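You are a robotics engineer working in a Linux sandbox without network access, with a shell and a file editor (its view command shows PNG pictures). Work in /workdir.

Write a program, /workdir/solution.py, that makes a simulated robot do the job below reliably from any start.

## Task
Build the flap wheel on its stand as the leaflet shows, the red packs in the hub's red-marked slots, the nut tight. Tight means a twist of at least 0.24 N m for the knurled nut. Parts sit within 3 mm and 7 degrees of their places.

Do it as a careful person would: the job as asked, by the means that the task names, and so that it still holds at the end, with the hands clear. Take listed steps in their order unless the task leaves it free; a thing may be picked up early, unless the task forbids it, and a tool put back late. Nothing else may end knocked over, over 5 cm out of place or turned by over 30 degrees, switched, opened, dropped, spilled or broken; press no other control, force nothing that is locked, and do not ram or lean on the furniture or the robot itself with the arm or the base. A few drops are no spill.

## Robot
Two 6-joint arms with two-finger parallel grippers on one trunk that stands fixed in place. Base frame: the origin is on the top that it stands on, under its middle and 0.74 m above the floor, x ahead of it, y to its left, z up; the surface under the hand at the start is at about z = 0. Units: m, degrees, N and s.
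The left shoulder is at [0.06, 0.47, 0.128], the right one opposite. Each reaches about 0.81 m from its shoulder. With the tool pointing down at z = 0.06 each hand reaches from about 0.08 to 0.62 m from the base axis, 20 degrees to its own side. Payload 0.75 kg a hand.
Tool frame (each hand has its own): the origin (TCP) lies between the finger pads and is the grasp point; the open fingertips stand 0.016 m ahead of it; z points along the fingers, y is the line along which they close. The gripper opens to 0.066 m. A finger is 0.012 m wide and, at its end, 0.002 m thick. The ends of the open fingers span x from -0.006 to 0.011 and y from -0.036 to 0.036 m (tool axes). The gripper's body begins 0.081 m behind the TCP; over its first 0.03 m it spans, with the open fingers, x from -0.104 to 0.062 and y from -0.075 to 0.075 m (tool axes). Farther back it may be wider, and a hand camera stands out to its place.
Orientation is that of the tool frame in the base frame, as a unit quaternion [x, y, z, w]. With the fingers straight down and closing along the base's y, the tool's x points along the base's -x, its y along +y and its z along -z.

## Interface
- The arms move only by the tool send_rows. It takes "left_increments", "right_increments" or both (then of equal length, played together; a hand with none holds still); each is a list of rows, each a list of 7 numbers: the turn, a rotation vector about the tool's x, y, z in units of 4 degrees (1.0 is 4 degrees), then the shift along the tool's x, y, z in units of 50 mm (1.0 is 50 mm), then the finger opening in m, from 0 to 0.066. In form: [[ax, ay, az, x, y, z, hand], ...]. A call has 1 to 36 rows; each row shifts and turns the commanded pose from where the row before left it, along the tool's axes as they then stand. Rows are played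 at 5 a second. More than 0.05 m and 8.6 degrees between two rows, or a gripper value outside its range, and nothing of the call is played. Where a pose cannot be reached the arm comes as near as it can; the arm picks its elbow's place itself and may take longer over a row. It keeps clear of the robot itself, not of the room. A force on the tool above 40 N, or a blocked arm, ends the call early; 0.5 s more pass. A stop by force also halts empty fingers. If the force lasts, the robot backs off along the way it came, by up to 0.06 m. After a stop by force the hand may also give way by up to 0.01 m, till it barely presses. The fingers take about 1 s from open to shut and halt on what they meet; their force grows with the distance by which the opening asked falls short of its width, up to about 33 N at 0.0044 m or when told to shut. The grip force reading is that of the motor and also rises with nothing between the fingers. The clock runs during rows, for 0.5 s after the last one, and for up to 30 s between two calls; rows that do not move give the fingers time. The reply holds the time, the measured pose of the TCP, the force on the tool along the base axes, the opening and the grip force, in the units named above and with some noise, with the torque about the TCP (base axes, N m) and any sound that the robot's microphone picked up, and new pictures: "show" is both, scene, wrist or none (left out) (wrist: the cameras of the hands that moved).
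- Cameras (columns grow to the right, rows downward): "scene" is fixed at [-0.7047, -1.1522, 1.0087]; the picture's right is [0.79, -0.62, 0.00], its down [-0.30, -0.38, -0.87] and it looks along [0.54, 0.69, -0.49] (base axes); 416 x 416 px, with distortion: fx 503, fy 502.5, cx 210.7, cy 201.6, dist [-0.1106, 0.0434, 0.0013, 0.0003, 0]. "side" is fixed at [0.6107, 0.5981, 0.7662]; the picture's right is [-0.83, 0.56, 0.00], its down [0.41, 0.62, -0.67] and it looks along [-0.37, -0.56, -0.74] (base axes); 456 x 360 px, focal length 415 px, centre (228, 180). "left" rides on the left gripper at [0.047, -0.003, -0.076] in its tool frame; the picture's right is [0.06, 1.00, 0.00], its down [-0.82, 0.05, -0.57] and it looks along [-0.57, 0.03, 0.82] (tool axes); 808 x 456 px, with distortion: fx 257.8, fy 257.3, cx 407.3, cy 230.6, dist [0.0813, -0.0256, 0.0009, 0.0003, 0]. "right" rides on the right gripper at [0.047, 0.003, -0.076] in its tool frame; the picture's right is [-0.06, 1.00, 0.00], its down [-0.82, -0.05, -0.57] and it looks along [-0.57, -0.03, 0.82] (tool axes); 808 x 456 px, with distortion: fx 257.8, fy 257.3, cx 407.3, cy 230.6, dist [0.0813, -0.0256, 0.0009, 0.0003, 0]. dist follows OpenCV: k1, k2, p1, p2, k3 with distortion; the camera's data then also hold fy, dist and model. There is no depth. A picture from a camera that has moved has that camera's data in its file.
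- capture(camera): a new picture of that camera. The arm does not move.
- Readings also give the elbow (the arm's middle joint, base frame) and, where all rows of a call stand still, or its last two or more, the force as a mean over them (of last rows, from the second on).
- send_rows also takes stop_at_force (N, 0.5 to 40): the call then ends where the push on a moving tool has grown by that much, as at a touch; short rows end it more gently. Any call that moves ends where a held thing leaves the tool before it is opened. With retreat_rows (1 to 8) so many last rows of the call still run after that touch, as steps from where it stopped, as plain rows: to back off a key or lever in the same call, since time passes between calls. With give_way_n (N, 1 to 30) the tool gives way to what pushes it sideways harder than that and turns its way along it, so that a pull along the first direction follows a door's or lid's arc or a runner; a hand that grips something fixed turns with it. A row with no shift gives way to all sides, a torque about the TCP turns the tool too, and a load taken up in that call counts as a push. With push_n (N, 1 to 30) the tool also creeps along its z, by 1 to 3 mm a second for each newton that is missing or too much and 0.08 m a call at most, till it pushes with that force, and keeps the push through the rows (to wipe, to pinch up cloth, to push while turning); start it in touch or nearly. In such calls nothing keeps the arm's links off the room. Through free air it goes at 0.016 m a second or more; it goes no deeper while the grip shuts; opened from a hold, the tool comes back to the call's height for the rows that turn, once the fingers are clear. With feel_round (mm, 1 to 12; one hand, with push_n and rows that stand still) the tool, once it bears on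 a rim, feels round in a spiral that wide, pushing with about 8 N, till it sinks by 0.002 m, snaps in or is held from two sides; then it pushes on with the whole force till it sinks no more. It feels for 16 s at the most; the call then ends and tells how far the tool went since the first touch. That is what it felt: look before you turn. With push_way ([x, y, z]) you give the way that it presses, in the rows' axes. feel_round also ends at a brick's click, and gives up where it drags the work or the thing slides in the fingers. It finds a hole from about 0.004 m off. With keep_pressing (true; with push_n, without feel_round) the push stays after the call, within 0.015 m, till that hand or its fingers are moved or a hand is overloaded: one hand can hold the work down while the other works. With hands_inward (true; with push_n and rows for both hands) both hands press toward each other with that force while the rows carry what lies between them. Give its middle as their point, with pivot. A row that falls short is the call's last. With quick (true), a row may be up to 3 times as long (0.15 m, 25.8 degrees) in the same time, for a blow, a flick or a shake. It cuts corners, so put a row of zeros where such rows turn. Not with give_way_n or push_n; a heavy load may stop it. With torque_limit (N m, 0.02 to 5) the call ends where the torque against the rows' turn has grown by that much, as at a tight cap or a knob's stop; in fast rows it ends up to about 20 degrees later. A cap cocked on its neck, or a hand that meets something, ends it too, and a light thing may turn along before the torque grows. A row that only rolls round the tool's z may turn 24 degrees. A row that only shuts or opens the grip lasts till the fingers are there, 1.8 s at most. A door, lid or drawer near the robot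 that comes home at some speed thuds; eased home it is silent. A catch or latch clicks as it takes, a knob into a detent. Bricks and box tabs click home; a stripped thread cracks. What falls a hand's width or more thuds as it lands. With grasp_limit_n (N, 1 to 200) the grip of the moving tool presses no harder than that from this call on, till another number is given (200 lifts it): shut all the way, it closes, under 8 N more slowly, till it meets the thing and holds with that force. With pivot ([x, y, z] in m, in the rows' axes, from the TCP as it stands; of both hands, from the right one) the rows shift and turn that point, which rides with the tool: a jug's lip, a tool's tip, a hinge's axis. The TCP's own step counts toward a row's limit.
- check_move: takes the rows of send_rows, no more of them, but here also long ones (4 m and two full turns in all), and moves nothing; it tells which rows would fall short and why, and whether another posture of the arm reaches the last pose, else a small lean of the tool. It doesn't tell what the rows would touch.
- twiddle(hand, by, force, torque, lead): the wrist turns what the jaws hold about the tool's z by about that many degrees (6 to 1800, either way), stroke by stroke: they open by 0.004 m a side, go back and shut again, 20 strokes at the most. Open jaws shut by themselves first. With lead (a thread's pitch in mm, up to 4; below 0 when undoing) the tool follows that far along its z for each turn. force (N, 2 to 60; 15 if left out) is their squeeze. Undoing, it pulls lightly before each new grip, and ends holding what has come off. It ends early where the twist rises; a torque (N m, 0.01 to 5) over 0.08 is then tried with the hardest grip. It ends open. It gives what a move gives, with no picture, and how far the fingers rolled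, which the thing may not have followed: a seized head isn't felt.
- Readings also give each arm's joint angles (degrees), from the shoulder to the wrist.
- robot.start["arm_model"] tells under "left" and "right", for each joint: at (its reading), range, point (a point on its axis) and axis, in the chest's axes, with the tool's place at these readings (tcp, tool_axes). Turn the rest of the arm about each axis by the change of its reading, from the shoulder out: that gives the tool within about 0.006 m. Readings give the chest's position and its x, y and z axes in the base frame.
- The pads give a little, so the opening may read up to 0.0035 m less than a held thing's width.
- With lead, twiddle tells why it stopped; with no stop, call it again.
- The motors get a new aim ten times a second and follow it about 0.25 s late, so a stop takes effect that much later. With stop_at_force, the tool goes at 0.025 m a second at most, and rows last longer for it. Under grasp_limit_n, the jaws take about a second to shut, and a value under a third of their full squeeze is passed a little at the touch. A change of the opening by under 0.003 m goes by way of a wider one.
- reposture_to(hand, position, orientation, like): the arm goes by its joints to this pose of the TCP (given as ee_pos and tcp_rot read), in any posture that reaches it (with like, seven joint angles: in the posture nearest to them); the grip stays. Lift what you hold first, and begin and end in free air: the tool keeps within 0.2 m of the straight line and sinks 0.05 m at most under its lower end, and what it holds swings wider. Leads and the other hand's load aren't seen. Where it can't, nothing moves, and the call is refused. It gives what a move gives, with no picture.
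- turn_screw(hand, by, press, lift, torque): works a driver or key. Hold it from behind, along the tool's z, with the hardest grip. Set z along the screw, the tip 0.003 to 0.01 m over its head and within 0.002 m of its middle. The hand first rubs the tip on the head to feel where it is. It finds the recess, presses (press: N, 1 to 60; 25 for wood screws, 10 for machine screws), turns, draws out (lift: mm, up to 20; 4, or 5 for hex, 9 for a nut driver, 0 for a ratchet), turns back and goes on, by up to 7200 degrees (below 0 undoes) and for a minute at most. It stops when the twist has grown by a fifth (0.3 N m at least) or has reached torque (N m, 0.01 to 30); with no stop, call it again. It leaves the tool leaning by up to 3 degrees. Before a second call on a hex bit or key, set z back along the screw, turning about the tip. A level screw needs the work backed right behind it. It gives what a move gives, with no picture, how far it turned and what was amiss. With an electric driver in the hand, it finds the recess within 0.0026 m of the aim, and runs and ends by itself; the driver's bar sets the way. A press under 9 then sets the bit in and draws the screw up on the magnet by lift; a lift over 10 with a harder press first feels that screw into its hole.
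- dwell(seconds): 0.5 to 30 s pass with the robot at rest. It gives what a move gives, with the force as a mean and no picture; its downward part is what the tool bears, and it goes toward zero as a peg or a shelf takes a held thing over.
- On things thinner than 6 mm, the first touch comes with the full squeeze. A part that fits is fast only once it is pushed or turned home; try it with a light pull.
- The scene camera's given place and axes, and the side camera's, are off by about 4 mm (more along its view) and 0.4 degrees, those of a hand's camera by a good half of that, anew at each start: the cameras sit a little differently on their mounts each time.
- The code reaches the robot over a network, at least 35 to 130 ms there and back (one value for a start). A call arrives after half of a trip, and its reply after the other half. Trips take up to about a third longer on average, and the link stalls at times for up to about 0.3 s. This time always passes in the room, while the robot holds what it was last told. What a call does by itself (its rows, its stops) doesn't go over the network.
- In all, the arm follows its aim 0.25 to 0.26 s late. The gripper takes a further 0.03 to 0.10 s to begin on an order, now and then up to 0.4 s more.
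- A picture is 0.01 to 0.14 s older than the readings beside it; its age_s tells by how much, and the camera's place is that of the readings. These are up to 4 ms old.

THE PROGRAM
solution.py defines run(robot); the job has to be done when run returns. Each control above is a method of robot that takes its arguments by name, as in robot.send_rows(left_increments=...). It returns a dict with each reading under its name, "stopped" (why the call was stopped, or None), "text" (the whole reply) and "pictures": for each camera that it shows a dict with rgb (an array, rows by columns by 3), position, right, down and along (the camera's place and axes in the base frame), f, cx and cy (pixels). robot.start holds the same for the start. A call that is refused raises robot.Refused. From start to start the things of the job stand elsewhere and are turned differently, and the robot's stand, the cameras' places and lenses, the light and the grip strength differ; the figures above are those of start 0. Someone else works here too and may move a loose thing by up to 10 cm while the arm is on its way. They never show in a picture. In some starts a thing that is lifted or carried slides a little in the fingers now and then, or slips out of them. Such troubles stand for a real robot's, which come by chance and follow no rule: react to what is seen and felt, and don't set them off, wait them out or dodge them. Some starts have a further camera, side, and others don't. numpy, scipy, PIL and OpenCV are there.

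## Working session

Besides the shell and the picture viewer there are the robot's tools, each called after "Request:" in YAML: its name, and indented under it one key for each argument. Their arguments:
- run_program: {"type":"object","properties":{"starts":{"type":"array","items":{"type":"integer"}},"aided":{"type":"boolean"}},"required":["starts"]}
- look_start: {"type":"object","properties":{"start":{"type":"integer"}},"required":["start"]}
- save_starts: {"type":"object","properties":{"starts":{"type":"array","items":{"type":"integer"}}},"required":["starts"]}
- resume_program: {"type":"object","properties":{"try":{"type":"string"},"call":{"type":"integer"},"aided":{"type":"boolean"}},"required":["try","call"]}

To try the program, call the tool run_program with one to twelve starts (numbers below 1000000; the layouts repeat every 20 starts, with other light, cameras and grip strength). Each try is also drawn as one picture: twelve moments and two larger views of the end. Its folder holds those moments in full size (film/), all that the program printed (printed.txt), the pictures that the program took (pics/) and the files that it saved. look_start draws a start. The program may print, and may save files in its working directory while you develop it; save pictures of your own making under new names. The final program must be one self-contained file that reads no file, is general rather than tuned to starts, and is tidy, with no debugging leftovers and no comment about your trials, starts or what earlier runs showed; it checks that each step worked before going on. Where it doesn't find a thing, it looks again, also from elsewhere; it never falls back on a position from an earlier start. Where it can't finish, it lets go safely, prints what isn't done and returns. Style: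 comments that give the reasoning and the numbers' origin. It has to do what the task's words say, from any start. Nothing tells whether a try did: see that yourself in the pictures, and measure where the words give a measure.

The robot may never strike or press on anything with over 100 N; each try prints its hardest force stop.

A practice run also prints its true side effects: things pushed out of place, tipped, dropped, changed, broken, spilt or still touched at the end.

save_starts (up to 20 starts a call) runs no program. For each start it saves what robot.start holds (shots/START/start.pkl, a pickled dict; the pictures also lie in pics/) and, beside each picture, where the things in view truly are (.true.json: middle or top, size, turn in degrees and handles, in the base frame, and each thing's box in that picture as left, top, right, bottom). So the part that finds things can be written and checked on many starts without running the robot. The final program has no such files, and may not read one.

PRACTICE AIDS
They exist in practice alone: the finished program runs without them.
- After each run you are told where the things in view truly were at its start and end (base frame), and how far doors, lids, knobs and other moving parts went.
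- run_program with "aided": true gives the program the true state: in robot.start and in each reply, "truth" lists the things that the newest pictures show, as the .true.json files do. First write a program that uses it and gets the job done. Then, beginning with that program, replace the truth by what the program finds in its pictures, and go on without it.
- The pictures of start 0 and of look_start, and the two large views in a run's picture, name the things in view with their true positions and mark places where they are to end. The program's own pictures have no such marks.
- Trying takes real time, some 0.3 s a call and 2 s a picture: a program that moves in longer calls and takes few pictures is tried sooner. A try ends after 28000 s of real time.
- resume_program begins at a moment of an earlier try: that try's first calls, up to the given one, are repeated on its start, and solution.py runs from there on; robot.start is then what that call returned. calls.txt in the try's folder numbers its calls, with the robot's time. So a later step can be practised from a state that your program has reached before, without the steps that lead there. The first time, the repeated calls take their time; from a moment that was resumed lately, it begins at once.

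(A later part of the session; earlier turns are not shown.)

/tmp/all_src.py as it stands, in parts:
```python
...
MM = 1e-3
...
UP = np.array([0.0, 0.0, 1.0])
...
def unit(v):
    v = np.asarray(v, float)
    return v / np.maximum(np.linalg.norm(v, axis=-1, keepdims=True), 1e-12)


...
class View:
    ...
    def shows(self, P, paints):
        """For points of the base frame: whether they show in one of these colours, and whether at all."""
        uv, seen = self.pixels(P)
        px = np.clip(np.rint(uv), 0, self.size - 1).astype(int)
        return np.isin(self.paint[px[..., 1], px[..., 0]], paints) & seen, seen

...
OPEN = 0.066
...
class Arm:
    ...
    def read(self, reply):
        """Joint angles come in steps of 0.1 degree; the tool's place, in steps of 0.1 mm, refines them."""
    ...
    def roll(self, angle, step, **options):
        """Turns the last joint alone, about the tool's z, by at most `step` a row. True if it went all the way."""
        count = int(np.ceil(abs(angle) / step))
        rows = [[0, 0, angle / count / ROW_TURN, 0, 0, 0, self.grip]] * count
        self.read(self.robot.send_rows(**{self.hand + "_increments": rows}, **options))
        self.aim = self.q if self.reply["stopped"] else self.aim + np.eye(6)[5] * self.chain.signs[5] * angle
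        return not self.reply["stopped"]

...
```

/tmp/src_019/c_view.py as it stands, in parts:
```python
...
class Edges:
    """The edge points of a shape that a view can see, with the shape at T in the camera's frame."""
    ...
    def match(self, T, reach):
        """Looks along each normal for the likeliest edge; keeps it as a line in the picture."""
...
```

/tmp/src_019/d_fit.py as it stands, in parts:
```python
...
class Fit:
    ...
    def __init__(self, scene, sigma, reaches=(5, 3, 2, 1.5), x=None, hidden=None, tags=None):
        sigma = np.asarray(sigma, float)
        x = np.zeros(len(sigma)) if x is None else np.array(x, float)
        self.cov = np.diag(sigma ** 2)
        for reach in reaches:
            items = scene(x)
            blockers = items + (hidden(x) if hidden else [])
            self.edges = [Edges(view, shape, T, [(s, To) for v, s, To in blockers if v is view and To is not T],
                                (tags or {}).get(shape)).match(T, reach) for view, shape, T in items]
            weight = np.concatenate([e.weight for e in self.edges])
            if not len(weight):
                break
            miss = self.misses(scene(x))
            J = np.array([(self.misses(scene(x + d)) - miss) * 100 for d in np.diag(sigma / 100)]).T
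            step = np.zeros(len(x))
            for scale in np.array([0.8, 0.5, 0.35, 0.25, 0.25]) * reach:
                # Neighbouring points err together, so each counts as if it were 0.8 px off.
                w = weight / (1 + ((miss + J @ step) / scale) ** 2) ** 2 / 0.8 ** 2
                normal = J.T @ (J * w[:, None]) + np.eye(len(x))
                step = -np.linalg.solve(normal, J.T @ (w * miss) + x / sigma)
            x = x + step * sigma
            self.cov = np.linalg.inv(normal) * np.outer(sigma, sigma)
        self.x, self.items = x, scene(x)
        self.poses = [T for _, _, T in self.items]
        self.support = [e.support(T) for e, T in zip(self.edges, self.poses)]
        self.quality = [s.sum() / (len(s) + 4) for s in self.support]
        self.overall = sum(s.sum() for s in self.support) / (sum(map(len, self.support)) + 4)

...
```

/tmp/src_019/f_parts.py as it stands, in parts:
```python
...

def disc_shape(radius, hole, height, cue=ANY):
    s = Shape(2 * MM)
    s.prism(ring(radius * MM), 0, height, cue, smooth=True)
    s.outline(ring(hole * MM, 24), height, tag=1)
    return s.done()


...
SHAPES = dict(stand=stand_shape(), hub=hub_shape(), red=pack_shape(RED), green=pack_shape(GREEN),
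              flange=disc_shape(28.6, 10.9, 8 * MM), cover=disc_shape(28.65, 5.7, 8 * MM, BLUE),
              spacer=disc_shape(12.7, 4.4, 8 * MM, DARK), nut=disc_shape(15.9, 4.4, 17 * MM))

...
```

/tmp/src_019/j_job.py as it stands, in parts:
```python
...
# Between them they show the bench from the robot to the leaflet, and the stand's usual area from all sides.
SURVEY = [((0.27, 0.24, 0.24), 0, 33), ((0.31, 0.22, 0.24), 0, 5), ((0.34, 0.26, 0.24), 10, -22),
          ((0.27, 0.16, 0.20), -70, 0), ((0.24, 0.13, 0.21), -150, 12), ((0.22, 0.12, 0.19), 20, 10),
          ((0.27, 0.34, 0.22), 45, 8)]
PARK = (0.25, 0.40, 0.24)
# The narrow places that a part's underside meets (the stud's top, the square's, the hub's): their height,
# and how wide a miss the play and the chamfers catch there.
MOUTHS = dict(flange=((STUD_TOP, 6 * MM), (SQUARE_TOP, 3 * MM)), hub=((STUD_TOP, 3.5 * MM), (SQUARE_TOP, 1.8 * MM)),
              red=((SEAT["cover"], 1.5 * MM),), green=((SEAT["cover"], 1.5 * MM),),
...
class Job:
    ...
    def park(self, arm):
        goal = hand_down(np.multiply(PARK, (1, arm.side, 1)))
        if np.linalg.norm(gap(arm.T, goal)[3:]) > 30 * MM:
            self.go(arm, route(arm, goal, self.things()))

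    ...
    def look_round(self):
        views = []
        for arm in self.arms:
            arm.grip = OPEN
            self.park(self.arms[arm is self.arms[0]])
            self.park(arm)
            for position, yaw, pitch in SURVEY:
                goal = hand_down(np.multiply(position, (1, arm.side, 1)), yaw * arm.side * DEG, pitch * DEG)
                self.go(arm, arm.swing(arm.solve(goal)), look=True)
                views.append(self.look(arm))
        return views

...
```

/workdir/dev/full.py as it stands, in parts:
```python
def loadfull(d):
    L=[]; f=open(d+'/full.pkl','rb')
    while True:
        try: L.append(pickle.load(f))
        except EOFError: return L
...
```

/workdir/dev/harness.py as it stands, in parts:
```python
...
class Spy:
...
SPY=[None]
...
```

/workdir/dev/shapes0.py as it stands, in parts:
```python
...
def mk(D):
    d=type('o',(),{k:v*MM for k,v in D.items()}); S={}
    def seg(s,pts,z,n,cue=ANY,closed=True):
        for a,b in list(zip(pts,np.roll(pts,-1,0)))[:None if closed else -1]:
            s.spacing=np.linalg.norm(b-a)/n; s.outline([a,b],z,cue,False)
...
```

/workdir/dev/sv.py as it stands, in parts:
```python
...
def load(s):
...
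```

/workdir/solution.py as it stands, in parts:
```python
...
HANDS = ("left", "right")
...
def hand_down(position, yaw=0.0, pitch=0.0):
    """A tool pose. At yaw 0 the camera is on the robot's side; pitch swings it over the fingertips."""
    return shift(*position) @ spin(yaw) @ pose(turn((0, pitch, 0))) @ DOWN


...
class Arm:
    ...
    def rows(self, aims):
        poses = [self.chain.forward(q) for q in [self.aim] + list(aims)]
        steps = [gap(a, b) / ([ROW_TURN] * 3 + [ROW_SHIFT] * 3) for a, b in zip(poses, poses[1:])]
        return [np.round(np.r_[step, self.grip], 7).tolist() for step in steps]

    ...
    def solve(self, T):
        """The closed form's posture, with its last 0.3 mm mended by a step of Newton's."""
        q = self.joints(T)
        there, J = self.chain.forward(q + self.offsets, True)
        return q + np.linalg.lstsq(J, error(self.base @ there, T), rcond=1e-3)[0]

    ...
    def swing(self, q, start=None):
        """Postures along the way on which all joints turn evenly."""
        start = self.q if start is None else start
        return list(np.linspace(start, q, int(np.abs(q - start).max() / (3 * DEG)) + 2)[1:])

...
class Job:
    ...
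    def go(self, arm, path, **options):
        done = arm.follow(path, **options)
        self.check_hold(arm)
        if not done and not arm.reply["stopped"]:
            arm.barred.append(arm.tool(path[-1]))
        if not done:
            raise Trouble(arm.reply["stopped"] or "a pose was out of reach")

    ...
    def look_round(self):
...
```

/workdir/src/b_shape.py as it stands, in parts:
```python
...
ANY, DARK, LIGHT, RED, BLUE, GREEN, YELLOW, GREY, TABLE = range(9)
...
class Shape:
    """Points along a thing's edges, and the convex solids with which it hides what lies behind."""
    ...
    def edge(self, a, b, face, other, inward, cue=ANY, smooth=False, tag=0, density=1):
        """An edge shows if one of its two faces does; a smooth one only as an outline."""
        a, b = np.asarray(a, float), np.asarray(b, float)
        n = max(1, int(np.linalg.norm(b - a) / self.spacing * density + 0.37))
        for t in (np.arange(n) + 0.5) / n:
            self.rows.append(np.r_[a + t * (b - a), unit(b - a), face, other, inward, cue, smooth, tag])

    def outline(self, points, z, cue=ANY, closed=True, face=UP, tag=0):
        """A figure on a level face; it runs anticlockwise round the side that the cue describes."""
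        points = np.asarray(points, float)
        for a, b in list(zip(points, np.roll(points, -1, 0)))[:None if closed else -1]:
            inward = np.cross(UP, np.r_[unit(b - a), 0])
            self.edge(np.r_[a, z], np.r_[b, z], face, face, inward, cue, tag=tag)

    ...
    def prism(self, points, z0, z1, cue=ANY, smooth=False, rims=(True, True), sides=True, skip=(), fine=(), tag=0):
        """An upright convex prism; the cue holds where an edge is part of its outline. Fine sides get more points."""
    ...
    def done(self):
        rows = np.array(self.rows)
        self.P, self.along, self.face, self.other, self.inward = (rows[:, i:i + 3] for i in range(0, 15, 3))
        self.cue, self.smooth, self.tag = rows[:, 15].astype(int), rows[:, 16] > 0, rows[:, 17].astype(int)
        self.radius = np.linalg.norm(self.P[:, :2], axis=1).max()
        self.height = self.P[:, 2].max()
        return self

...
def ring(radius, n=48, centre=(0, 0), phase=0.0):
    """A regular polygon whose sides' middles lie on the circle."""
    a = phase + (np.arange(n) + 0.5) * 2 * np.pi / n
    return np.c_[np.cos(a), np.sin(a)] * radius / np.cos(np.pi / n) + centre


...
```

```bash
cd /workdir && python - <<'EOF'
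def sub(p,a,b):
    s=open(p).read(); assert s.count(a)==1,(p,a,s.count(a)); open(p,'w').write(s.replace(a,b))
sub('src/f_parts.py','''def disc_shape(radius, hole, height, cue=ANY):
    s = Shape(2 * MM)
    s.prism(ring(radius * MM), 0, height, cue, smooth=True)
    s.outline(ring(hole * MM, 24), height, tag=1)
    return s.done()
''','''def disc_shape(radius, hole, height, cue=ANY, steel=False, chamfer=0.0):
    """Sizes in mm. A steel disc's side mirrors the table, so that only its top shows.

    On a dull one, the hole shows by where its chamfers end and the light comes through.
    """
    s = Shape(1.5 * MM)
    s.bore = hole * MM
    s.prism(ring(radius * MM), 0, height * MM, cue, smooth=True, rims=(not steel, True), sides=not steel)
    corners = ring(hole * MM, 24)
    for z, cap in ((height - chamfer, UP), (chamfer, -UP))[:2 if chamfer else 1]:
        for a, b in zip(corners, np.roll(corners, -1, 0)):
            wall = -np.r_[unit(a + b), 0]
            s.edge(np.r_[a, z * MM], np.r_[b, z * MM], cap, wall, -cap - wall)
    return s.done()
''')
sub('src/f_parts.py','''              flange=disc_shape(28.6, 10.9, 8 * MM), cover=disc_shape(28.65, 5.7, 8 * MM, BLUE),
              spacer=disc_shape(12.7, 4.4, 8 * MM, DARK), nut=disc_shape(15.9, 4.4, 17 * MM))''','''              flange=disc_shape(28.75, 10.95, 8, steel=True), cover=disc_shape(28.8, 5.7, 8, BLUE),
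              spacer=disc_shape(12.8, 4.8, 8, chamfer=0.8), nut=disc_shape(16.0, 4.4, 17, steel=True))''')
sub('src/b_shape.py','''        self.height = self.P[:, 2].max()''','''        self.height = self.P[:, 2].max()''')
sub('src/j_job.py','''SURVEY = [((0.27, 0.24, 0.24), 0, 33), ((0.31, 0.22, 0.24), 0, 5), ((0.34, 0.26, 0.24), 10, -22),
          ((0.27, 0.16, 0.20), -70, 0), ((0.24, 0.13, 0.21), -150, 12), ((0.22, 0.12, 0.19), 20, 10),
          ((0.27, 0.34, 0.22), 45, 8)]
PARK = (0.25, 0.40, 0.24)''','''PARK = (0.25, 0.40, 0.24)
SURVEY = [((0.27, 0.34, 0.22), 45, 8), ((0.22, 0.12, 0.19), 20, 10), ((0.27, 0.16, 0.20), -70, 0),
          ((0.24, 0.13, 0.21), -150, 12), ((0.12, 0.18, 0.24), -90, 15), ((0.12, 0.22, 0.24), 0, 25),
          ((0.27, 0.24, 0.24), 0, 33), ((0.31, 0.22, 0.24), 0, 5), ((0.34, 0.26, 0.24), 10, -22), (PARK, 0, 0)]''')
sub('src/j_job.py','''            arm.grip = OPEN
            self.park(self.arms[arm is self.arms[0]])
            self.park(arm)
''','''            arm.grip = OPEN
            self.park(self.arms[arm is self.arms[0]])
            self.park(arm)
''')
EOF
grep -n "tag" src/*.py | cut -c1-150; cat dev/survey_run.py; cat dev/full.py
```

```text
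src/b_shape.py:17:    def edge(self, a, b, face, other, inward, cue=ANY, smooth=False, tag=0, density=1):
src/b_shape.py:22:            self.rows.append(np.r_[a + t * (b - a), unit(b - a), face, other, inward, cue, smooth, tag])
src/b_shape.py:24:    def outline(self, points, z, cue=ANY, closed=True, face=UP, tag=0):
src/b_shape.py:29:            self.edge(np.r_[a, z], np.r_[b, z], face, face, inward, cue, tag=tag)
src/b_shape.py:38:    def prism(self, points, z0, z1, cue=ANY, smooth=False, rims=(True, True), sides=True, skip=(), fine=(), tag=0):
src/b_shape.py:45:                    self.edge(np.r_[a, z], np.r_[b, z], cap, out[i], -cap - out[i], cue, False, tag,
src/b_shape.py:48:                self.edge(np.r_[a, z0], np.r_[a, z1], out[i - 1], out[i], -out[i - 1] - out[i], cue, smooth, tag)
src/b_shape.py:53:        self.cue, self.smooth, self.tag = rows[:, 15].astype(int), rows[:, 16] > 0, rows[:, 17].astype(int)
src/c_view.py:81:    def __init__(self, view, shape, T, others=(), tags=None):
src/c_view.py:88:        if tags is not None:
src/c_view.py:89:            keep &= np.isin(shape.tag, tags)
src/c_view.py:99:        self.tag = shape.tag[index]
src/d_fit.py:47:    def __init__(self, scene, sigma, reaches=(5, 3, 2, 1.5), x=None, hidden=None, tags=None):
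src/d_fit.py:55:                                (tags or {}).get(shape)).match(T, reach) for view, shape, T in items]
src/f_parts.py:21:    s.outline(box(-44.9, -32.6, -45.4, 45.4) * MM, 9.4 * MM, LIGHT, tag=1)  # the label
src/f_parts.py:40:        s.outline(turned(box(8.55, 13.75, -3.95, 3.95) * MM, k * np.pi / 2), HUB_HEIGHT, RED, tag=1)
src/f_parts.py:54:            skip=(3,), fine=(1,), tag=1)

import pickle
def run(robot):
    arms={h:Arm(robot,h) for h in HANDS}
    log=[]
    def keep(h,reply,name):
        a=arms[h]; log.append(dict(hand=h,name=name,q=a.q.copy(),width=a.width,picture=reply['pictures'][h],text=reply['text'][:300],stopped=reply.get('stopped')))
    for h in HANDS: keep(h,robot.start,'start')
    for h,s in (('left',1),('right',-1)):
        a=arms[h]; a.follow(a.swing(a.solve(hand_down((0.27,0.36*s,0.25)))))
    for h,s in (('left',1),('right',-1)):
        a=arms[h]
        for name,(p,yaw,pitch) in dict(A=((0.27,0.24,0.24),0,33),B=((0.31,0.22,0.24),0,5),C=((0.34,0.26,0.24),10,-22),
                                       D=((0.27,0.16,0.20),-70,0),E=((0.24,0.13,0.21),-150,12),F=((0.22,0.12,0.19),20,10)).items():
            ok=a.follow(a.swing(a.solve(hand_down((p[0],p[1]*s,p[2]),yaw*s*DEG,pitch*DEG))),look=True)
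            keep(h,a.reply,name)
            if not ok: print(h,name,'short',a.reply['text'][:200])
        a.follow(a.swing(a.solve(hand_down((0.27,0.36*s,0.25)))))
    pickle.dump((robot.start,log),open('log.pkl','wb'))
def loadfull(d):
    L=[]; f=open(d+'/full.pkl','rb')
    while True:
        try: L.append(pickle.load(f))
        except EOFError: return L
class FR: pass
def track(L):
    """per call: hand, aim (joint), q, reply"""
    start=L[0][3]; out=[]; arms={}
    for h in HANDS:
        a=Arm.__new__(Arm); a.hand=h; a.chain=Chain(start,h); a.errors,a.offsets,a.base=np.zeros(15),np.zeros(6),np.eye(4); a.read(start); a.cmd=toolpose(start,h); a.aim=a.q.copy(); arms[h]=a
    for n,name,k,r in L[1:]:
        for h in HANDS:
            rows=k.get(h+'_increments')
            if rows is None: continue
            a=arms[h]; q0=a.q.copy(); aim0=a.aim.copy()
            for row in rows: a.cmd=a.cmd@pose(turn(np.array(row[:3])*4*DEG),np.array(row[3:6])*.05)
            a.aim=a.solve(a.cmd); a.read(r)
            T,J=a.chain.forward(a.q,True)
            out.append(dict(n=n,h=h,rows=len(rows),q0=q0,aim0=aim0,q=a.q.copy(),aim=a.aim.copy(),r=r,J=J,T=T,k=k))
    return out
```

```bash
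cd /workdir && python - <<'EOF'
import re
def sub(p,a,b,n=1):
    s=open(p).read(); assert s.count(a)==n,(p,a,s.count(a)); open(p,'w').write(s.replace(a,b))
sub('src/b_shape.py','smooth=False, tag=0, density=1','smooth=False, density=1')
sub('src/b_shape.py','inward, cue, smooth, tag])','inward, cue, smooth])')
sub('src/b_shape.py','closed=True, face=UP, tag=0):','closed=True):')
sub('src/b_shape.py','face, face, inward, cue, tag=tag)','UP, UP, inward, cue)')
sub('src/b_shape.py','fine=(), tag=0):','fine=()):')
sub('src/b_shape.py','''cue, False, tag,
                              2 if i in fine else 1)''','''cue, False, 1 + (i in fine))''')
sub('src/b_shape.py','cue, smooth, tag)','cue, smooth)')
sub('src/b_shape.py','self.cue, self.smooth, self.tag = rows[:, 15].astype(int), rows[:, 16] > 0, rows[:, 17].astype(int)','self.cue, self.smooth = rows[:, 15].astype(int), rows[:, 16] > 0')
sub('src/c_view.py','others=(), tags=None):','others=()):')
sub('src/c_view.py','''        if tags is not None:
            keep &= np.isin(shape.tag, tags)
''','')
sub('src/c_view.py','''        self.tag = shape.tag[index]
''','')
sub('src/d_fit.py','hidden=None, tags=None):','hidden=None):')
sub('src/d_fit.py','''            self.edges = [Edges(view, shape, T, [(s, To) for v, s, To in blockers if v is view and To is not T],
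                                (tags or {}).get(shape)).match(T, reach) for view, shape, T in items]''','''            self.edges = [Edges(view, shape, T, [(s, To) for v, s, To in blockers if v is view and To is not T])
                          .match(T, reach) for view, shape, T in items]''')
sub('src/f_parts.py',', tag=1)',')',3)
EOF
cat > dev/run_survey.py <<'EOF'
def run(robot):
    SPY[0]=robot=Spy(robot)
    J=Job(robot)
    for arm in J.arms:
        J.go(arm, arm.swing(arm.solve(hand_down(np.multiply(PARK, (1, arm.side, 1))))))
    J.look_round()
EOF
cat > dev/replay.py <<'EOF'
exec(open('/workdir/dev/pv.py').read())
exec('NAME='+open('/workdir/dev/shapes0.py').read().split('NAME=')[1].split('def fingers')[0])
import time
class Replay:
    class Refused(Exception): pass
    def __init__(s,d):
        s.L=loadfull(d); s.k=0; s.start=dict(s.L[0][3]); s.start['pictures']={h:s.pic(d+'/pics/000_%s.png'%h) for h in HANDS}
        s.files=sorted(f for f in glob.glob(d+'/pics/*.png') if not os.path.basename(f).startswith('000'))
    def pic(s,f):
        p=json.load(open(f[:-4]+'.json')); p['rgb']=cv2.imread(f)[...,::-1]; return p
    def next(s,name,k):
        s.k+=1; n,nm,kk,r=s.L[s.k]; assert nm==name and set(kk)==set(k),(n,nm,name); r=dict(r)
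        if k.get('show') or name=='capture': f=s.files.pop(0); r['pictures']={f[:-4].split('_')[-1]:s.pic(f)}
        return r
    def send_rows(s,**k): return s.next('send_rows',k)
    def capture(s,**k): return s.next('capture',k)
EOF
cat src/*.py dev/harness.py dev/run_survey.py > solution.py; python -c "import ast;ast.parse(open('solution.py').read())"
```

```text
(no output)
```

Request:
run_program:
  starts: [14,93,60,39,51,44,90,21,83,69]

```text
start 14: the program ran to its end; ended at 69 s after 22 calls; force stops 0; side effects: none; picture: runs/024_start14/film.png
truly, at the start (base frame, m): steel flange middle [0.148, 0.149, 0.004], turned -127.0 degrees; slotted hub middle [0.219, -0.138, 0.018], turned -155.0 degrees; red flap pack middle [0.298, 0.348, 0.018], turned 89.0 degrees; green flap pack middle [0.17, -0.076, 0.018], turned 180.0 degrees; red flap pack middle [0.385, 0.101, 0.018], turned 104.0 degrees; green flap pack middle [0.14, -0.212, 0.018], turned 94.0 degrees; red flap pack middle [0.065, 0.259, 0.018], turned -80.0 degrees; green flap pack middle [0.334, -0.311, 0.018], turned -3.0 degrees; red flap pack middle [0.414, 0.275, 0.018], turned -40.0 degrees; green flap pack middle [0.39, -0.159, 0.018], turned 109.0 degrees; blue cover plate middle [0.334, 0.224, 0.004], turned -171.0 degrees; black spacer middle [0.248, -0.214, 0.004], turned -27.0 degrees; knurled nut middle [0.254, -0.336, 0.009], turned -92.0 degrees; leaflet middle [0.584, -0.015, 0.133], turned -97.0 degrees
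truly, at the end (base frame, m): steel flange middle [0.148, 0.149, 0.004], turned -127.0 degrees; slotted hub middle [0.219, -0.138, 0.018], turned -155.0 degrees; red flap pack middle [0.298, 0.348, 0.018], turned 89.0 degrees; green flap pack middle [0.17, -0.076, 0.018], turned 180.0 degrees; red flap pack middle [0.385, 0.101, 0.018], turned 104.0 degrees; green flap pack middle [0.14, -0.212, 0.018], turned 94.0 degrees; red flap pack middle [0.065, 0.259, 0.018], turned -80.0 degrees; green flap pack middle [0.334, -0.311, 0.018], turned -3.0 degrees; red flap pack middle [0.414, 0.275, 0.018], turned -40.0 degrees; green flap pack middle [0.39, -0.159, 0.018], turned 109.0 degrees; blue cover plate middle [0.334, 0.224, 0.004], turned -171.0 degrees; black spacer middle [0.248, -0.214, 0.004], turned -27.0 degrees; knurled nut middle [0.254, -0.336, 0.009], turned -92.0 degrees; parts bin middle [0.58, -0.57, 0.063], turned -90.0 degrees; wire brush middle [0.61, 0.47, 0.02], turned -82.0 degrees

start 93: the program ran to its end; ended at 69 s after 22 calls; force stops 0; side effects: none; picture: runs/024_start93/film.png
truly, at the start (base frame, m): steel flange middle [0.386, 0.201, 0.004], turned 6.0 degrees; slotted hub middle [0.19, -0.202, 0.018], turned 137.0 degrees; red flap pack middle [0.211, 0.391, 0.018], turned 64.0 degrees; green flap pack middle [0.11, -0.306, 0.018], turned 113.0 degrees; red flap pack middle [0.178, 0.154, 0.018], turned 76.0 degrees; green flap pack middle [0.396, -0.268, 0.018], turned 114.0 degrees; red flap pack middle [0.432, 0.089, 0.018], turned -30.0 degrees; green flap pack middle [0.231, -0.312, 0.018], turned 149.0 degrees; red flap pack middle [0.327, 0.38, 0.018], turned 58.0 degrees; green flap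 pack middle [0.272, -0.152, 0.018], turned -62.0 degrees; blue cover plate middle [0.049, 0.206, 0.004], turned 95.0 degrees; black spacer middle [0.205, -0.008, 0.004], turned -168.0 degrees; knurled nut middle [0.129, 0.017, 0.009], turned 10.0 degrees; leaflet middle [0.592, 0.073, 0.133], turned -85.0 degrees
truly, at the end (base frame, m): steel flange middle [0.386, 0.201, 0.004], turned 6.0 degrees; slotted hub middle [0.19, -0.202, 0.018], turned 137.0 degrees; red flap pack middle [0.211, 0.391, 0.018], turned 64.0 degrees; green flap pack middle [0.11, -0.306, 0.018], turned 113.0 degrees; red flap pack middle [0.178, 0.154, 0.018], turned 76.0 degrees; green flap pack middle [0.396, -0.268, 0.018], turned 114.0 degrees; red flap pack middle [0.432, 0.089, 0.018], turned -30.0 degrees; green flap pack middle [0.231, -0.312, 0.018], turned 149.0 degrees; red flap pack middle [0.327, 0.38, 0.018], turned 58.0 degrees; green flap pack middle [0.272, -0.152, 0.018], turned -62.0 degrees; blue cover plate middle [0.049, 0.206, 0.004], turned 95.0 degrees; black spacer middle [0.205, -0.008, 0.004], turned -168.0 degrees; knurled nut middle [0.129, 0.017, 0.009], turned 10.0 degrees; parts bin middle [0.58, -0.52, 0.063], turned -90.0 degrees; wire brush middle [0.61, 0.52, 0.02], turned -82.0 degrees

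start 60: the program ran to its end; ended at 68 s after 22 calls; force stops 0; side effects: none; picture: runs/024_start60/film.png
truly, at the start (base frame, m): steel flange middle [0.126, 0.018, 0.004], turned -14.0 degrees; slotted hub middle [0.334, -0.337, 0.018], turned -46.0 degrees; red flap pack middle [0.248, 0.23, 0.018], turned -21.0 degrees; green flap pack middle [0.45, 0.007, 0.018], turned -86.0 degrees; red flap pack middle [0.367, 0.388, 0.018], turned 148.0 degrees; green flap pack middle [0.307, -0.111, 0.018], turned 165.0 degrees; red flap pack middle [0.089, 0.109, 0.018], turned 75.0 degrees; green flap pack middle [0.425, 0.201, 0.018], turned -40.0 degrees; red flap pack middle [0.131, 0.332, 0.018], turned 140.0 degrees; green flap pack middle [0.452, -0.208, 0.018], turned 8.0 degrees; blue cover plate middle [0.265, 0.293, 0.004], turned 179.0 degrees; black spacer middle [0.43, 0.089, 0.004], turned 3.0 degrees; knurled nut middle [0.13, -0.124, 0.009], turned 95.0 degrees; leaflet middle [0.602, 0.044, 0.133], turned -88.0 degrees
truly, at the end (base frame, m): steel flange middle [0.126, 0.018, 0.004], turned -14.0 degrees; slotted hub middle [0.334, -0.337, 0.018], turned -46.0 degrees; red flap pack middle [0.248, 0.23, 0.018], turned -21.0 degrees; green flap pack middle [0.45, 0.007, 0.018], turned -86.0 degrees; red flap pack middle [0.367, 0.388, 0.018], turned 148.0 degrees; green flap pack middle [0.307, -0.111, 0.018], turned 165.0 degrees; red flap pack middle [0.089, 0.109, 0.018], turned 75.0 degrees; green flap pack middle [0.425, 0.201, 0.018], turned -40.0 degrees; red flap pack middle [0.131, 0.332, 0.018], turned 140.0 degrees; green flap pack middle [0.452, -0.208, 0.018], turned 8.0 degrees; blue cover plate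 middle [0.265, 0.293, 0.004], turned 179.0 degrees; black spacer middle [0.43, 0.089, 0.004], turned 3.0 degrees; knurled nut middle [0.13, -0.124, 0.009], turned 95.0 degrees; parts bin middle [0.58, -0.47, 0.063], turned -90.0 degrees; wire brush middle [0.61, 0.57, 0.02], turned -82.0 degrees

start 39: the program ran to its end; ended at 67 s after 22 calls; force stops 0; side effects: none; picture: runs/024_start39/film.png
truly, at the start (base frame, m): steel flange middle [0.003, -0.127, 0.004], turned 24.0 degrees; slotted hub middle [0.324, -0.452, 0.018], turned -135.0 degrees; red flap pack middle [0.115, 0.037, 0.018], turned 109.0 degrees; green flap pack middle [0.191, -0.264, 0.018], turned 136.0 degrees; red flap pack middle [0.459, 0.195, 0.018], turned 98.0 degrees; green flap pack middle [0.107, -0.315, 0.018], turned -140.0 degrees; red flap pack middle [0.058, 0.278, 0.018], turned -153.0 degrees; green flap pack middle [0.123, -0.056, 0.018], turned 38.0 degrees; red flap pack middle [0.356, 0.17, 0.018], turned 129.0 degrees; green flap pack middle [0.241, -0.365, 0.018], turned -51.0 degrees; blue cover plate middle [0.362, -0.02, 0.004], turned -47.0 degrees; black spacer middle [0.328, -0.259, 0.004], turned 147.0 degrees; knurled nut middle [0.335, -0.177, 0.009], turned -25.0 degrees; wire brush middle [0.56, 0.42, 0.02], turned -82.0 degrees; parts bin middle [0.53, -0.62, 0.063], turned -90.0 degrees; leaflet middle [0.539, -0.078, 0.133], turned -87.0 degrees
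truly, at the end (base frame, m): steel flange middle [0.003, -0.127, 0.004], turned 24.0 degrees; slotted hub middle [0.324, -0.452, 0.018], turned -135.0 degrees; red flap pack middle [0.115, 0.037, 0.018], turned 109.0 degrees; green flap pack middle [0.191, -0.264, 0.018], turned 136.0 degrees; red flap pack middle [0.459, 0.195, 0.018], turned 98.0 degrees; green flap pack middle [0.107, -0.315, 0.018], turned -140.0 degrees; red flap pack middle [0.058, 0.278, 0.018], turned -153.0 degrees; green flap pack middle [0.123, -0.056, 0.018], turned 38.0 degrees; red flap pack middle [0.356, 0.17, 0.018], turned 129.0 degrees; green flap pack middle [0.241, -0.365, 0.018], turned -51.0 degrees; blue cover plate middle [0.362, -0.02, 0.004], turned -47.0 degrees; black spacer middle [0.328, -0.259, 0.004], turned 147.0 degrees; knurled nut middle [0.335, -0.177, 0.009], turned -25.0 degrees; wire brush middle [0.56, 0.42, 0.02], turned -82.0 degrees; parts bin middle [0.53, -0.62, 0.063], turned -90.0 degrees

start 51: the program ran to its end; ended at 66 s after 22 calls; force stops 0; side effects: none; picture: runs/024_start51/film.png
truly, at the start (base frame, m): steel flange middle [0.339, 0.051, 0.004], turned 15.0 degrees; slotted hub middle [0.326, -0.076, 0.018], turned -27.0 degrees; red flap pack middle [0.186, 0.301, 0.018], turned 58.0 degrees; green flap pack middle [0.207, 0.215, 0.018], turned -32.0 degrees; red flap pack middle [0.123, 0.235, 0.018], turned -22.0 degrees; green flap pack middle [0.242, -0.168, 0.018], turned -147.0 degrees; red flap pack middle [0.329, 0.359, 0.018], turned -122.0 degrees; green flap pack middle [0.34, 0.13, 0.018], turned 124.0 degrees; red flap pack middle [0.07, 0.33, 0.018], turned 44.0 degrees; green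 flap pack middle [0.099, -0.192, 0.018], turned -27.0 degrees; blue cover plate middle [0.303, 0.253, 0.004], turned 2.0 degrees; black spacer middle [-0.015, -0.088, 0.004], turned 21.0 degrees; knurled nut middle [0.082, 0.097, 0.009], turned 89.0 degrees; parts bin middle [0.53, -0.47, 0.063], turned -90.0 degrees
truly, at the end (base frame, m): steel flange middle [0.339, 0.051, 0.004], turned 15.0 degrees; slotted hub middle [0.326, -0.076, 0.018], turned -27.0 degrees; red flap pack middle [0.186, 0.301, 0.018], turned 58.0 degrees; green flap pack middle [0.207, 0.215, 0.018], turned -32.0 degrees; red flap pack middle [0.123, 0.235, 0.018], turned -22.0 degrees; green flap pack middle [0.242, -0.168, 0.018], turned -147.0 degrees; red flap pack middle [0.329, 0.359, 0.018], turned -122.0 degrees; green flap pack middle [0.34, 0.13, 0.018], turned 124.0 degrees; red flap pack middle [0.07, 0.33, 0.018], turned 44.0 degrees; green flap pack middle [0.099, -0.192, 0.018], turned -27.0 degrees; blue cover plate middle [0.303, 0.253, 0.004], turned 2.0 degrees; black spacer middle [-0.015, -0.088, 0.004], turned 21.0 degrees; knurled nut middle [0.082, 0.097, 0.009], turned 89.0 degrees; parts bin middle [0.53, -0.47, 0.063], turned -90.0 degrees; wire brush middle [0.56, 0.57, 0.02], turned -82.0 degrees

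start 44: the program ran to its end; ended at 67 s after 22 calls; force stops 0; side effects: none; picture: runs/024_start44/film.png
truly, at the start (base frame, m): steel flange middle [0.226, -0.224, 0.004], turned -89.0 degrees; slotted hub middle [0.303, 0.13, 0.018], turned -141.0 degrees; red flap pack middle [0.192, 0.155, 0.018], turned -92.0 degrees; green flap pack middle [0.051, -0.26, 0.018], turned 16.0 degrees; red flap pack middle [0.06, -0.072, 0.018], turned 66.0 degrees; green flap pack middle [0.331, -0.281, 0.018], turned 157.0 degrees; red flap pack middle [0.201, 0.27, 0.018], turned -145.0 degrees; green flap pack middle [0.142, -0.005, 0.018], turned -41.0 degrees; red flap pack middle [0.277, 0.277, 0.018], turned -74.0 degrees; green flap pack middle [0.36, -0.03, 0.018], turned -133.0 degrees; blue cover plate middle [0.09, 0.113, 0.004], turned -120.0 degrees; black spacer middle [0.34, -0.228, 0.004], turned 84.0 degrees; knurled nut middle [0.303, -0.134, 0.009], turned -36.0 degrees; wire brush middle [0.56, 0.47, 0.02], turned -82.0 degrees; leaflet middle [0.551, -0.028, 0.133], turned -87.0 degrees; parts bin middle [0.53, -0.57, 0.063], turned -90.0 degrees
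truly, at the end (base frame, m): steel flange middle [0.226, -0.224, 0.004], turned -89.0 degrees; slotted hub middle [0.303, 0.13, 0.018], turned -141.0 degrees; red flap pack middle [0.192, 0.155, 0.018], turned -92.0 degrees; green flap pack middle [0.051, -0.26, 0.018], turned 16.0 degrees; red flap pack middle [0.06, -0.072, 0.018], turned 66.0 degrees; green flap pack middle [0.331, -0.281, 0.018], turned 157.0 degrees; red flap pack middle [0.201, 0.27, 0.018], turned -145.0 degrees; green flap pack middle [0.142, -0.005, 0.018], turned -41.0 degrees; red flap pack middle [0.277, 0.277, 0.018], turned -74.0 degrees; green flap pack middle [0.36, -0.03, 0.018], turned -133.0 degrees; blue cover plate middle [0.09, 0.113, 0.004], turned -120.0 degrees; black spacer middle [0.34, -0.228, 0.004], turned 84.0 degrees; knurled nut middle [0.303, -0.134, 0.009], turned -36.0 degrees; wire brush middle [0.56, 0.47, 0.02], turned -82.0 degrees; parts bin middle [0.53, -0.57, 0.063], turned -90.0 degrees

start 90: the program ran to its end; ended at 69 s after 22 calls; force stops 0; side effects: none; picture: runs/024_start90/film.png
truly, at the start (base frame, m): steel flange middle [0.247, 0.213, 0.004], turned 84.0 degrees; slotted hub middle [0.348, -0.196, 0.018], turned 96.0 degrees; red flap pack middle [0.474, 0.321, 0.018], turned -45.0 degrees; green flap pack middle [0.117, -0.045, 0.018], turned 45.0 degrees; red flap pack middle [0.238, 0.332, 0.018], turned 29.0 degrees; green flap pack middle [0.389, -0.099, 0.018], turned 93.0 degrees; red flap pack middle [0.442, 0.155, 0.018], turned 83.0 degrees; green flap pack middle [0.192, -0.104, 0.018], turned -130.0 degrees; red flap pack middle [0.393, 0.301, 0.018], turned -47.0 degrees; green flap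 pack middle [0.16, -0.221, 0.018], turned -60.0 degrees; blue cover plate middle [0.411, 0.006, 0.004], turned -152.0 degrees; black spacer middle [0.258, -0.314, 0.004], turned -148.0 degrees; knurled nut middle [0.366, -0.275, 0.009], turned -126.0 degrees; leaflet middle [0.591, -0.054, 0.133], turned -88.0 degrees
truly, at the end (base frame, m): steel flange middle [0.247, 0.213, 0.004], turned 84.0 degrees; slotted hub middle [0.348, -0.196, 0.018], turned 96.0 degrees; red flap pack middle [0.474, 0.321, 0.018], turned -45.0 degrees; green flap pack middle [0.117, -0.045, 0.018], turned 45.0 degrees; red flap pack middle [0.238, 0.332, 0.018], turned 29.0 degrees; green flap pack middle [0.389, -0.099, 0.018], turned 93.0 degrees; red flap pack middle [0.442, 0.155, 0.018], turned 83.0 degrees; green flap pack middle [0.192, -0.104, 0.018], turned -130.0 degrees; red flap pack middle [0.393, 0.301, 0.018], turned -47.0 degrees; green flap pack middle [0.16, -0.221, 0.018], turned -60.0 degrees; blue cover plate middle [0.411, 0.006, 0.004], turned -152.0 degrees; black spacer middle [0.258, -0.314, 0.004], turned -148.0 degrees; knurled nut middle [0.366, -0.275, 0.009], turned -126.0 degrees; wire brush middle [0.61, 0.47, 0.02], turned -82.0 degrees; parts bin middle [0.58, -0.57, 0.063], turned -90.0 degrees

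start 21: the program ran to its end; ended at 68 s after 22 calls; force stops 0; side effects: none; picture: runs/024_start21/film.png
truly, at the start (base frame, m): steel flange middle [0.201, 0.368, 0.004], turned 66.0 degrees; slotted hub middle [0.126, -0.203, 0.018], turned -115.0 degrees; red flap pack middle [0.448, 0.159, 0.018], turned -90.0 degrees; green flap pack middle [0.333, 0.172, 0.018], turned -1.0 degrees; red flap pack middle [0.436, 0.337, 0.018], turned -112.0 degrees; green flap pack middle [0.318, -0.226, 0.018], turned 64.0 degrees; red flap pack middle [0.209, 0.136, 0.018], turned -113.0 degrees; green flap pack middle [0.144, 0.005, 0.018], turned 13.0 degrees; red flap pack middle [0.29, 0.427, 0.018], turned 126.0 degrees; green flap pack middle [0.442, -0.007, 0.018], turned 94.0 degrees; blue cover plate middle [0.336, 0.309, 0.004], turned -45.0 degrees; black spacer middle [0.064, -0.047, 0.004], turned -81.0 degrees; knurled nut middle [0.357, -0.087, 0.009], turned -83.0 degrees; leaflet middle [0.593, 0.128, 0.133], turned -96.0 degrees
truly, at the end (base frame, m): steel flange middle [0.201, 0.368, 0.004], turned 66.0 degrees; slotted hub middle [0.126, -0.203, 0.018], turned -115.0 degrees; red flap pack middle [0.448, 0.159, 0.018], turned -90.0 degrees; green flap pack middle [0.333, 0.172, 0.018], turned -1.0 degrees; red flap pack middle [0.436, 0.337, 0.018], turned -112.0 degrees; green flap pack middle [0.318, -0.226, 0.018], turned 64.0 degrees; red flap pack middle [0.209, 0.136, 0.018], turned -113.0 degrees; green flap pack middle [0.144, 0.005, 0.018], turned 13.0 degrees; red flap pack middle [0.29, 0.427, 0.018], turned 126.0 degrees; green flap pack middle [0.442, -0.007, 0.018], turned 94.0 degrees; blue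 cover plate middle [0.336, 0.309, 0.004], turned -45.0 degrees; black spacer middle [0.064, -0.047, 0.004], turned -81.0 degrees; knurled nut middle [0.357, -0.087, 0.009], turned -83.0 degrees; parts bin middle [0.58, -0.47, 0.063], turned -90.0 degrees; wire brush middle [0.61, 0.57, 0.02], turned -82.0 degrees

start 83: the program ran to its end; ended at 69 s after 22 calls; force stops 0; side effects: none; picture: runs/024_start83/film.png
truly, at the start (base frame, m): steel flange middle [0.328, 0.201, 0.004], turned -86.0 degrees; slotted hub middle [0.241, 0.114, 0.018], turned -117.0 degrees; red flap pack middle [0.09, 0.054, 0.018], turned 17.0 degrees; green flap pack middle [0.099, -0.209, 0.018], turned -174.0 degrees; red flap pack middle [0.156, -0.029, 0.018], turned -49.0 degrees; green flap pack middle [0.346, -0.301, 0.018], turned 91.0 degrees; red flap pack middle [0.375, -0.024, 0.018], turned 27.0 degrees; green flap pack middle [0.313, -0.149, 0.018], turned -80.0 degrees; red flap pack middle [0.309, 0.395, 0.018], turned 100.0 degrees; green flap pack middle [0.322, -0.423, 0.018], turned 145.0 degrees; blue cover plate middle [0.441, 0.243, 0.004], turned 128.0 degrees; black spacer middle [0.401, 0.051, 0.004], turned 89.0 degrees; knurled nut middle [0.073, -0.154, 0.009], turned 128.0 degrees; parts bin middle [0.58, -0.57, 0.063], turned -90.0 degrees; leaflet middle [0.579, -0.11, 0.133], turned -82.0 degrees
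truly, at the end (base frame, m): steel flange middle [0.328, 0.201, 0.004], turned -86.0 degrees; slotted hub middle [0.241, 0.114, 0.018], turned -117.0 degrees; red flap pack middle [0.09, 0.054, 0.018], turned 17.0 degrees; green flap pack middle [0.099, -0.209, 0.018], turned -174.0 degrees; red flap pack middle [0.156, -0.029, 0.018], turned -49.0 degrees; green flap pack middle [0.346, -0.301, 0.018], turned 91.0 degrees; red flap pack middle [0.375, -0.024, 0.018], turned 27.0 degrees; green flap pack middle [0.313, -0.149, 0.018], turned -80.0 degrees; red flap pack middle [0.309, 0.395, 0.018], turned 100.0 degrees; green flap pack middle [0.322, -0.423, 0.018], turned 145.0 degrees; blue cover plate middle [0.441, 0.243, 0.004], turned 128.0 degrees; black spacer middle [0.401, 0.051, 0.004], turned 89.0 degrees; knurled nut middle [0.073, -0.154, 0.009], turned 128.0 degrees; parts bin middle [0.58, -0.57, 0.063], turned -90.0 degrees; wire brush middle [0.61, 0.47, 0.02], turned -82.0 degrees

start 69: the program ran to its end; ended at 70 s after 22 calls; force stops 0; side effects: none; picture: runs/024_start69/film.png
truly, at the start (base frame, m): steel flange middle [0.104, -0.08, 0.004], turned 58.0 degrees; slotted hub middle [0.203, 0.084, 0.018], turned 157.0 degrees; red flap pack middle [0.249, 0.226, 0.018], turned 58.0 degrees; green flap pack middle [0.545, -0.245, 0.018], turned -72.0 degrees; red flap pack middle [0.436, 0.029, 0.018], turned 178.0 degrees; green flap pack middle [0.278, -0.292, 0.018], turned 22.0 degrees; red flap pack middle [0.33, 0.149, 0.018], turned 66.0 degrees; green flap pack middle [0.458, -0.216, 0.018], turned -138.0 degrees; red flap pack middle [0.394, 0.152, 0.018], turned -105.0 degrees; green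 flap pack middle [0.367, -0.04, 0.018], turned -50.0 degrees; blue cover plate middle [0.331, -0.148, 0.004], turned 115.0 degrees; black spacer middle [0.233, -0.232, 0.004], turned 123.0 degrees; knurled nut middle [0.252, -0.161, 0.009], turned 144.0 degrees; leaflet middle [0.606, 0.058, 0.133], turned -87.0 degrees; parts bin middle [0.58, -0.57, 0.063], turned -90.0 degrees
truly, at the end (base frame, m): steel flange middle [0.104, -0.08, 0.004], turned 58.0 degrees; slotted hub middle [0.203, 0.084, 0.018], turned 157.0 degrees; red flap pack middle [0.249, 0.226, 0.018], turned 58.0 degrees; green flap pack middle [0.545, -0.245, 0.018], turned -72.0 degrees; red flap pack middle [0.436, 0.029, 0.018], turned 178.0 degrees; green flap pack middle [0.278, -0.292, 0.018], turned 22.0 degrees; red flap pack middle [0.33, 0.149, 0.018], turned 66.0 degrees; green flap pack middle [0.458, -0.216, 0.018], turned -138.0 degrees; red flap pack middle [0.394, 0.152, 0.018], turned -105.0 degrees; green flap pack middle [0.367, -0.04, 0.018], turned -50.0 degrees; blue cover plate middle [0.331, -0.148, 0.004], turned 115.0 degrees; black spacer middle [0.233, -0.232, 0.004], turned 123.0 degrees; knurled nut middle [0.252, -0.161, 0.009], turned 144.0 degrees; parts bin middle [0.58, -0.57, 0.063], turned -90.0 degrees; wire brush middle [0.61, 0.47, 0.02], turned -82.0 degrees
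```

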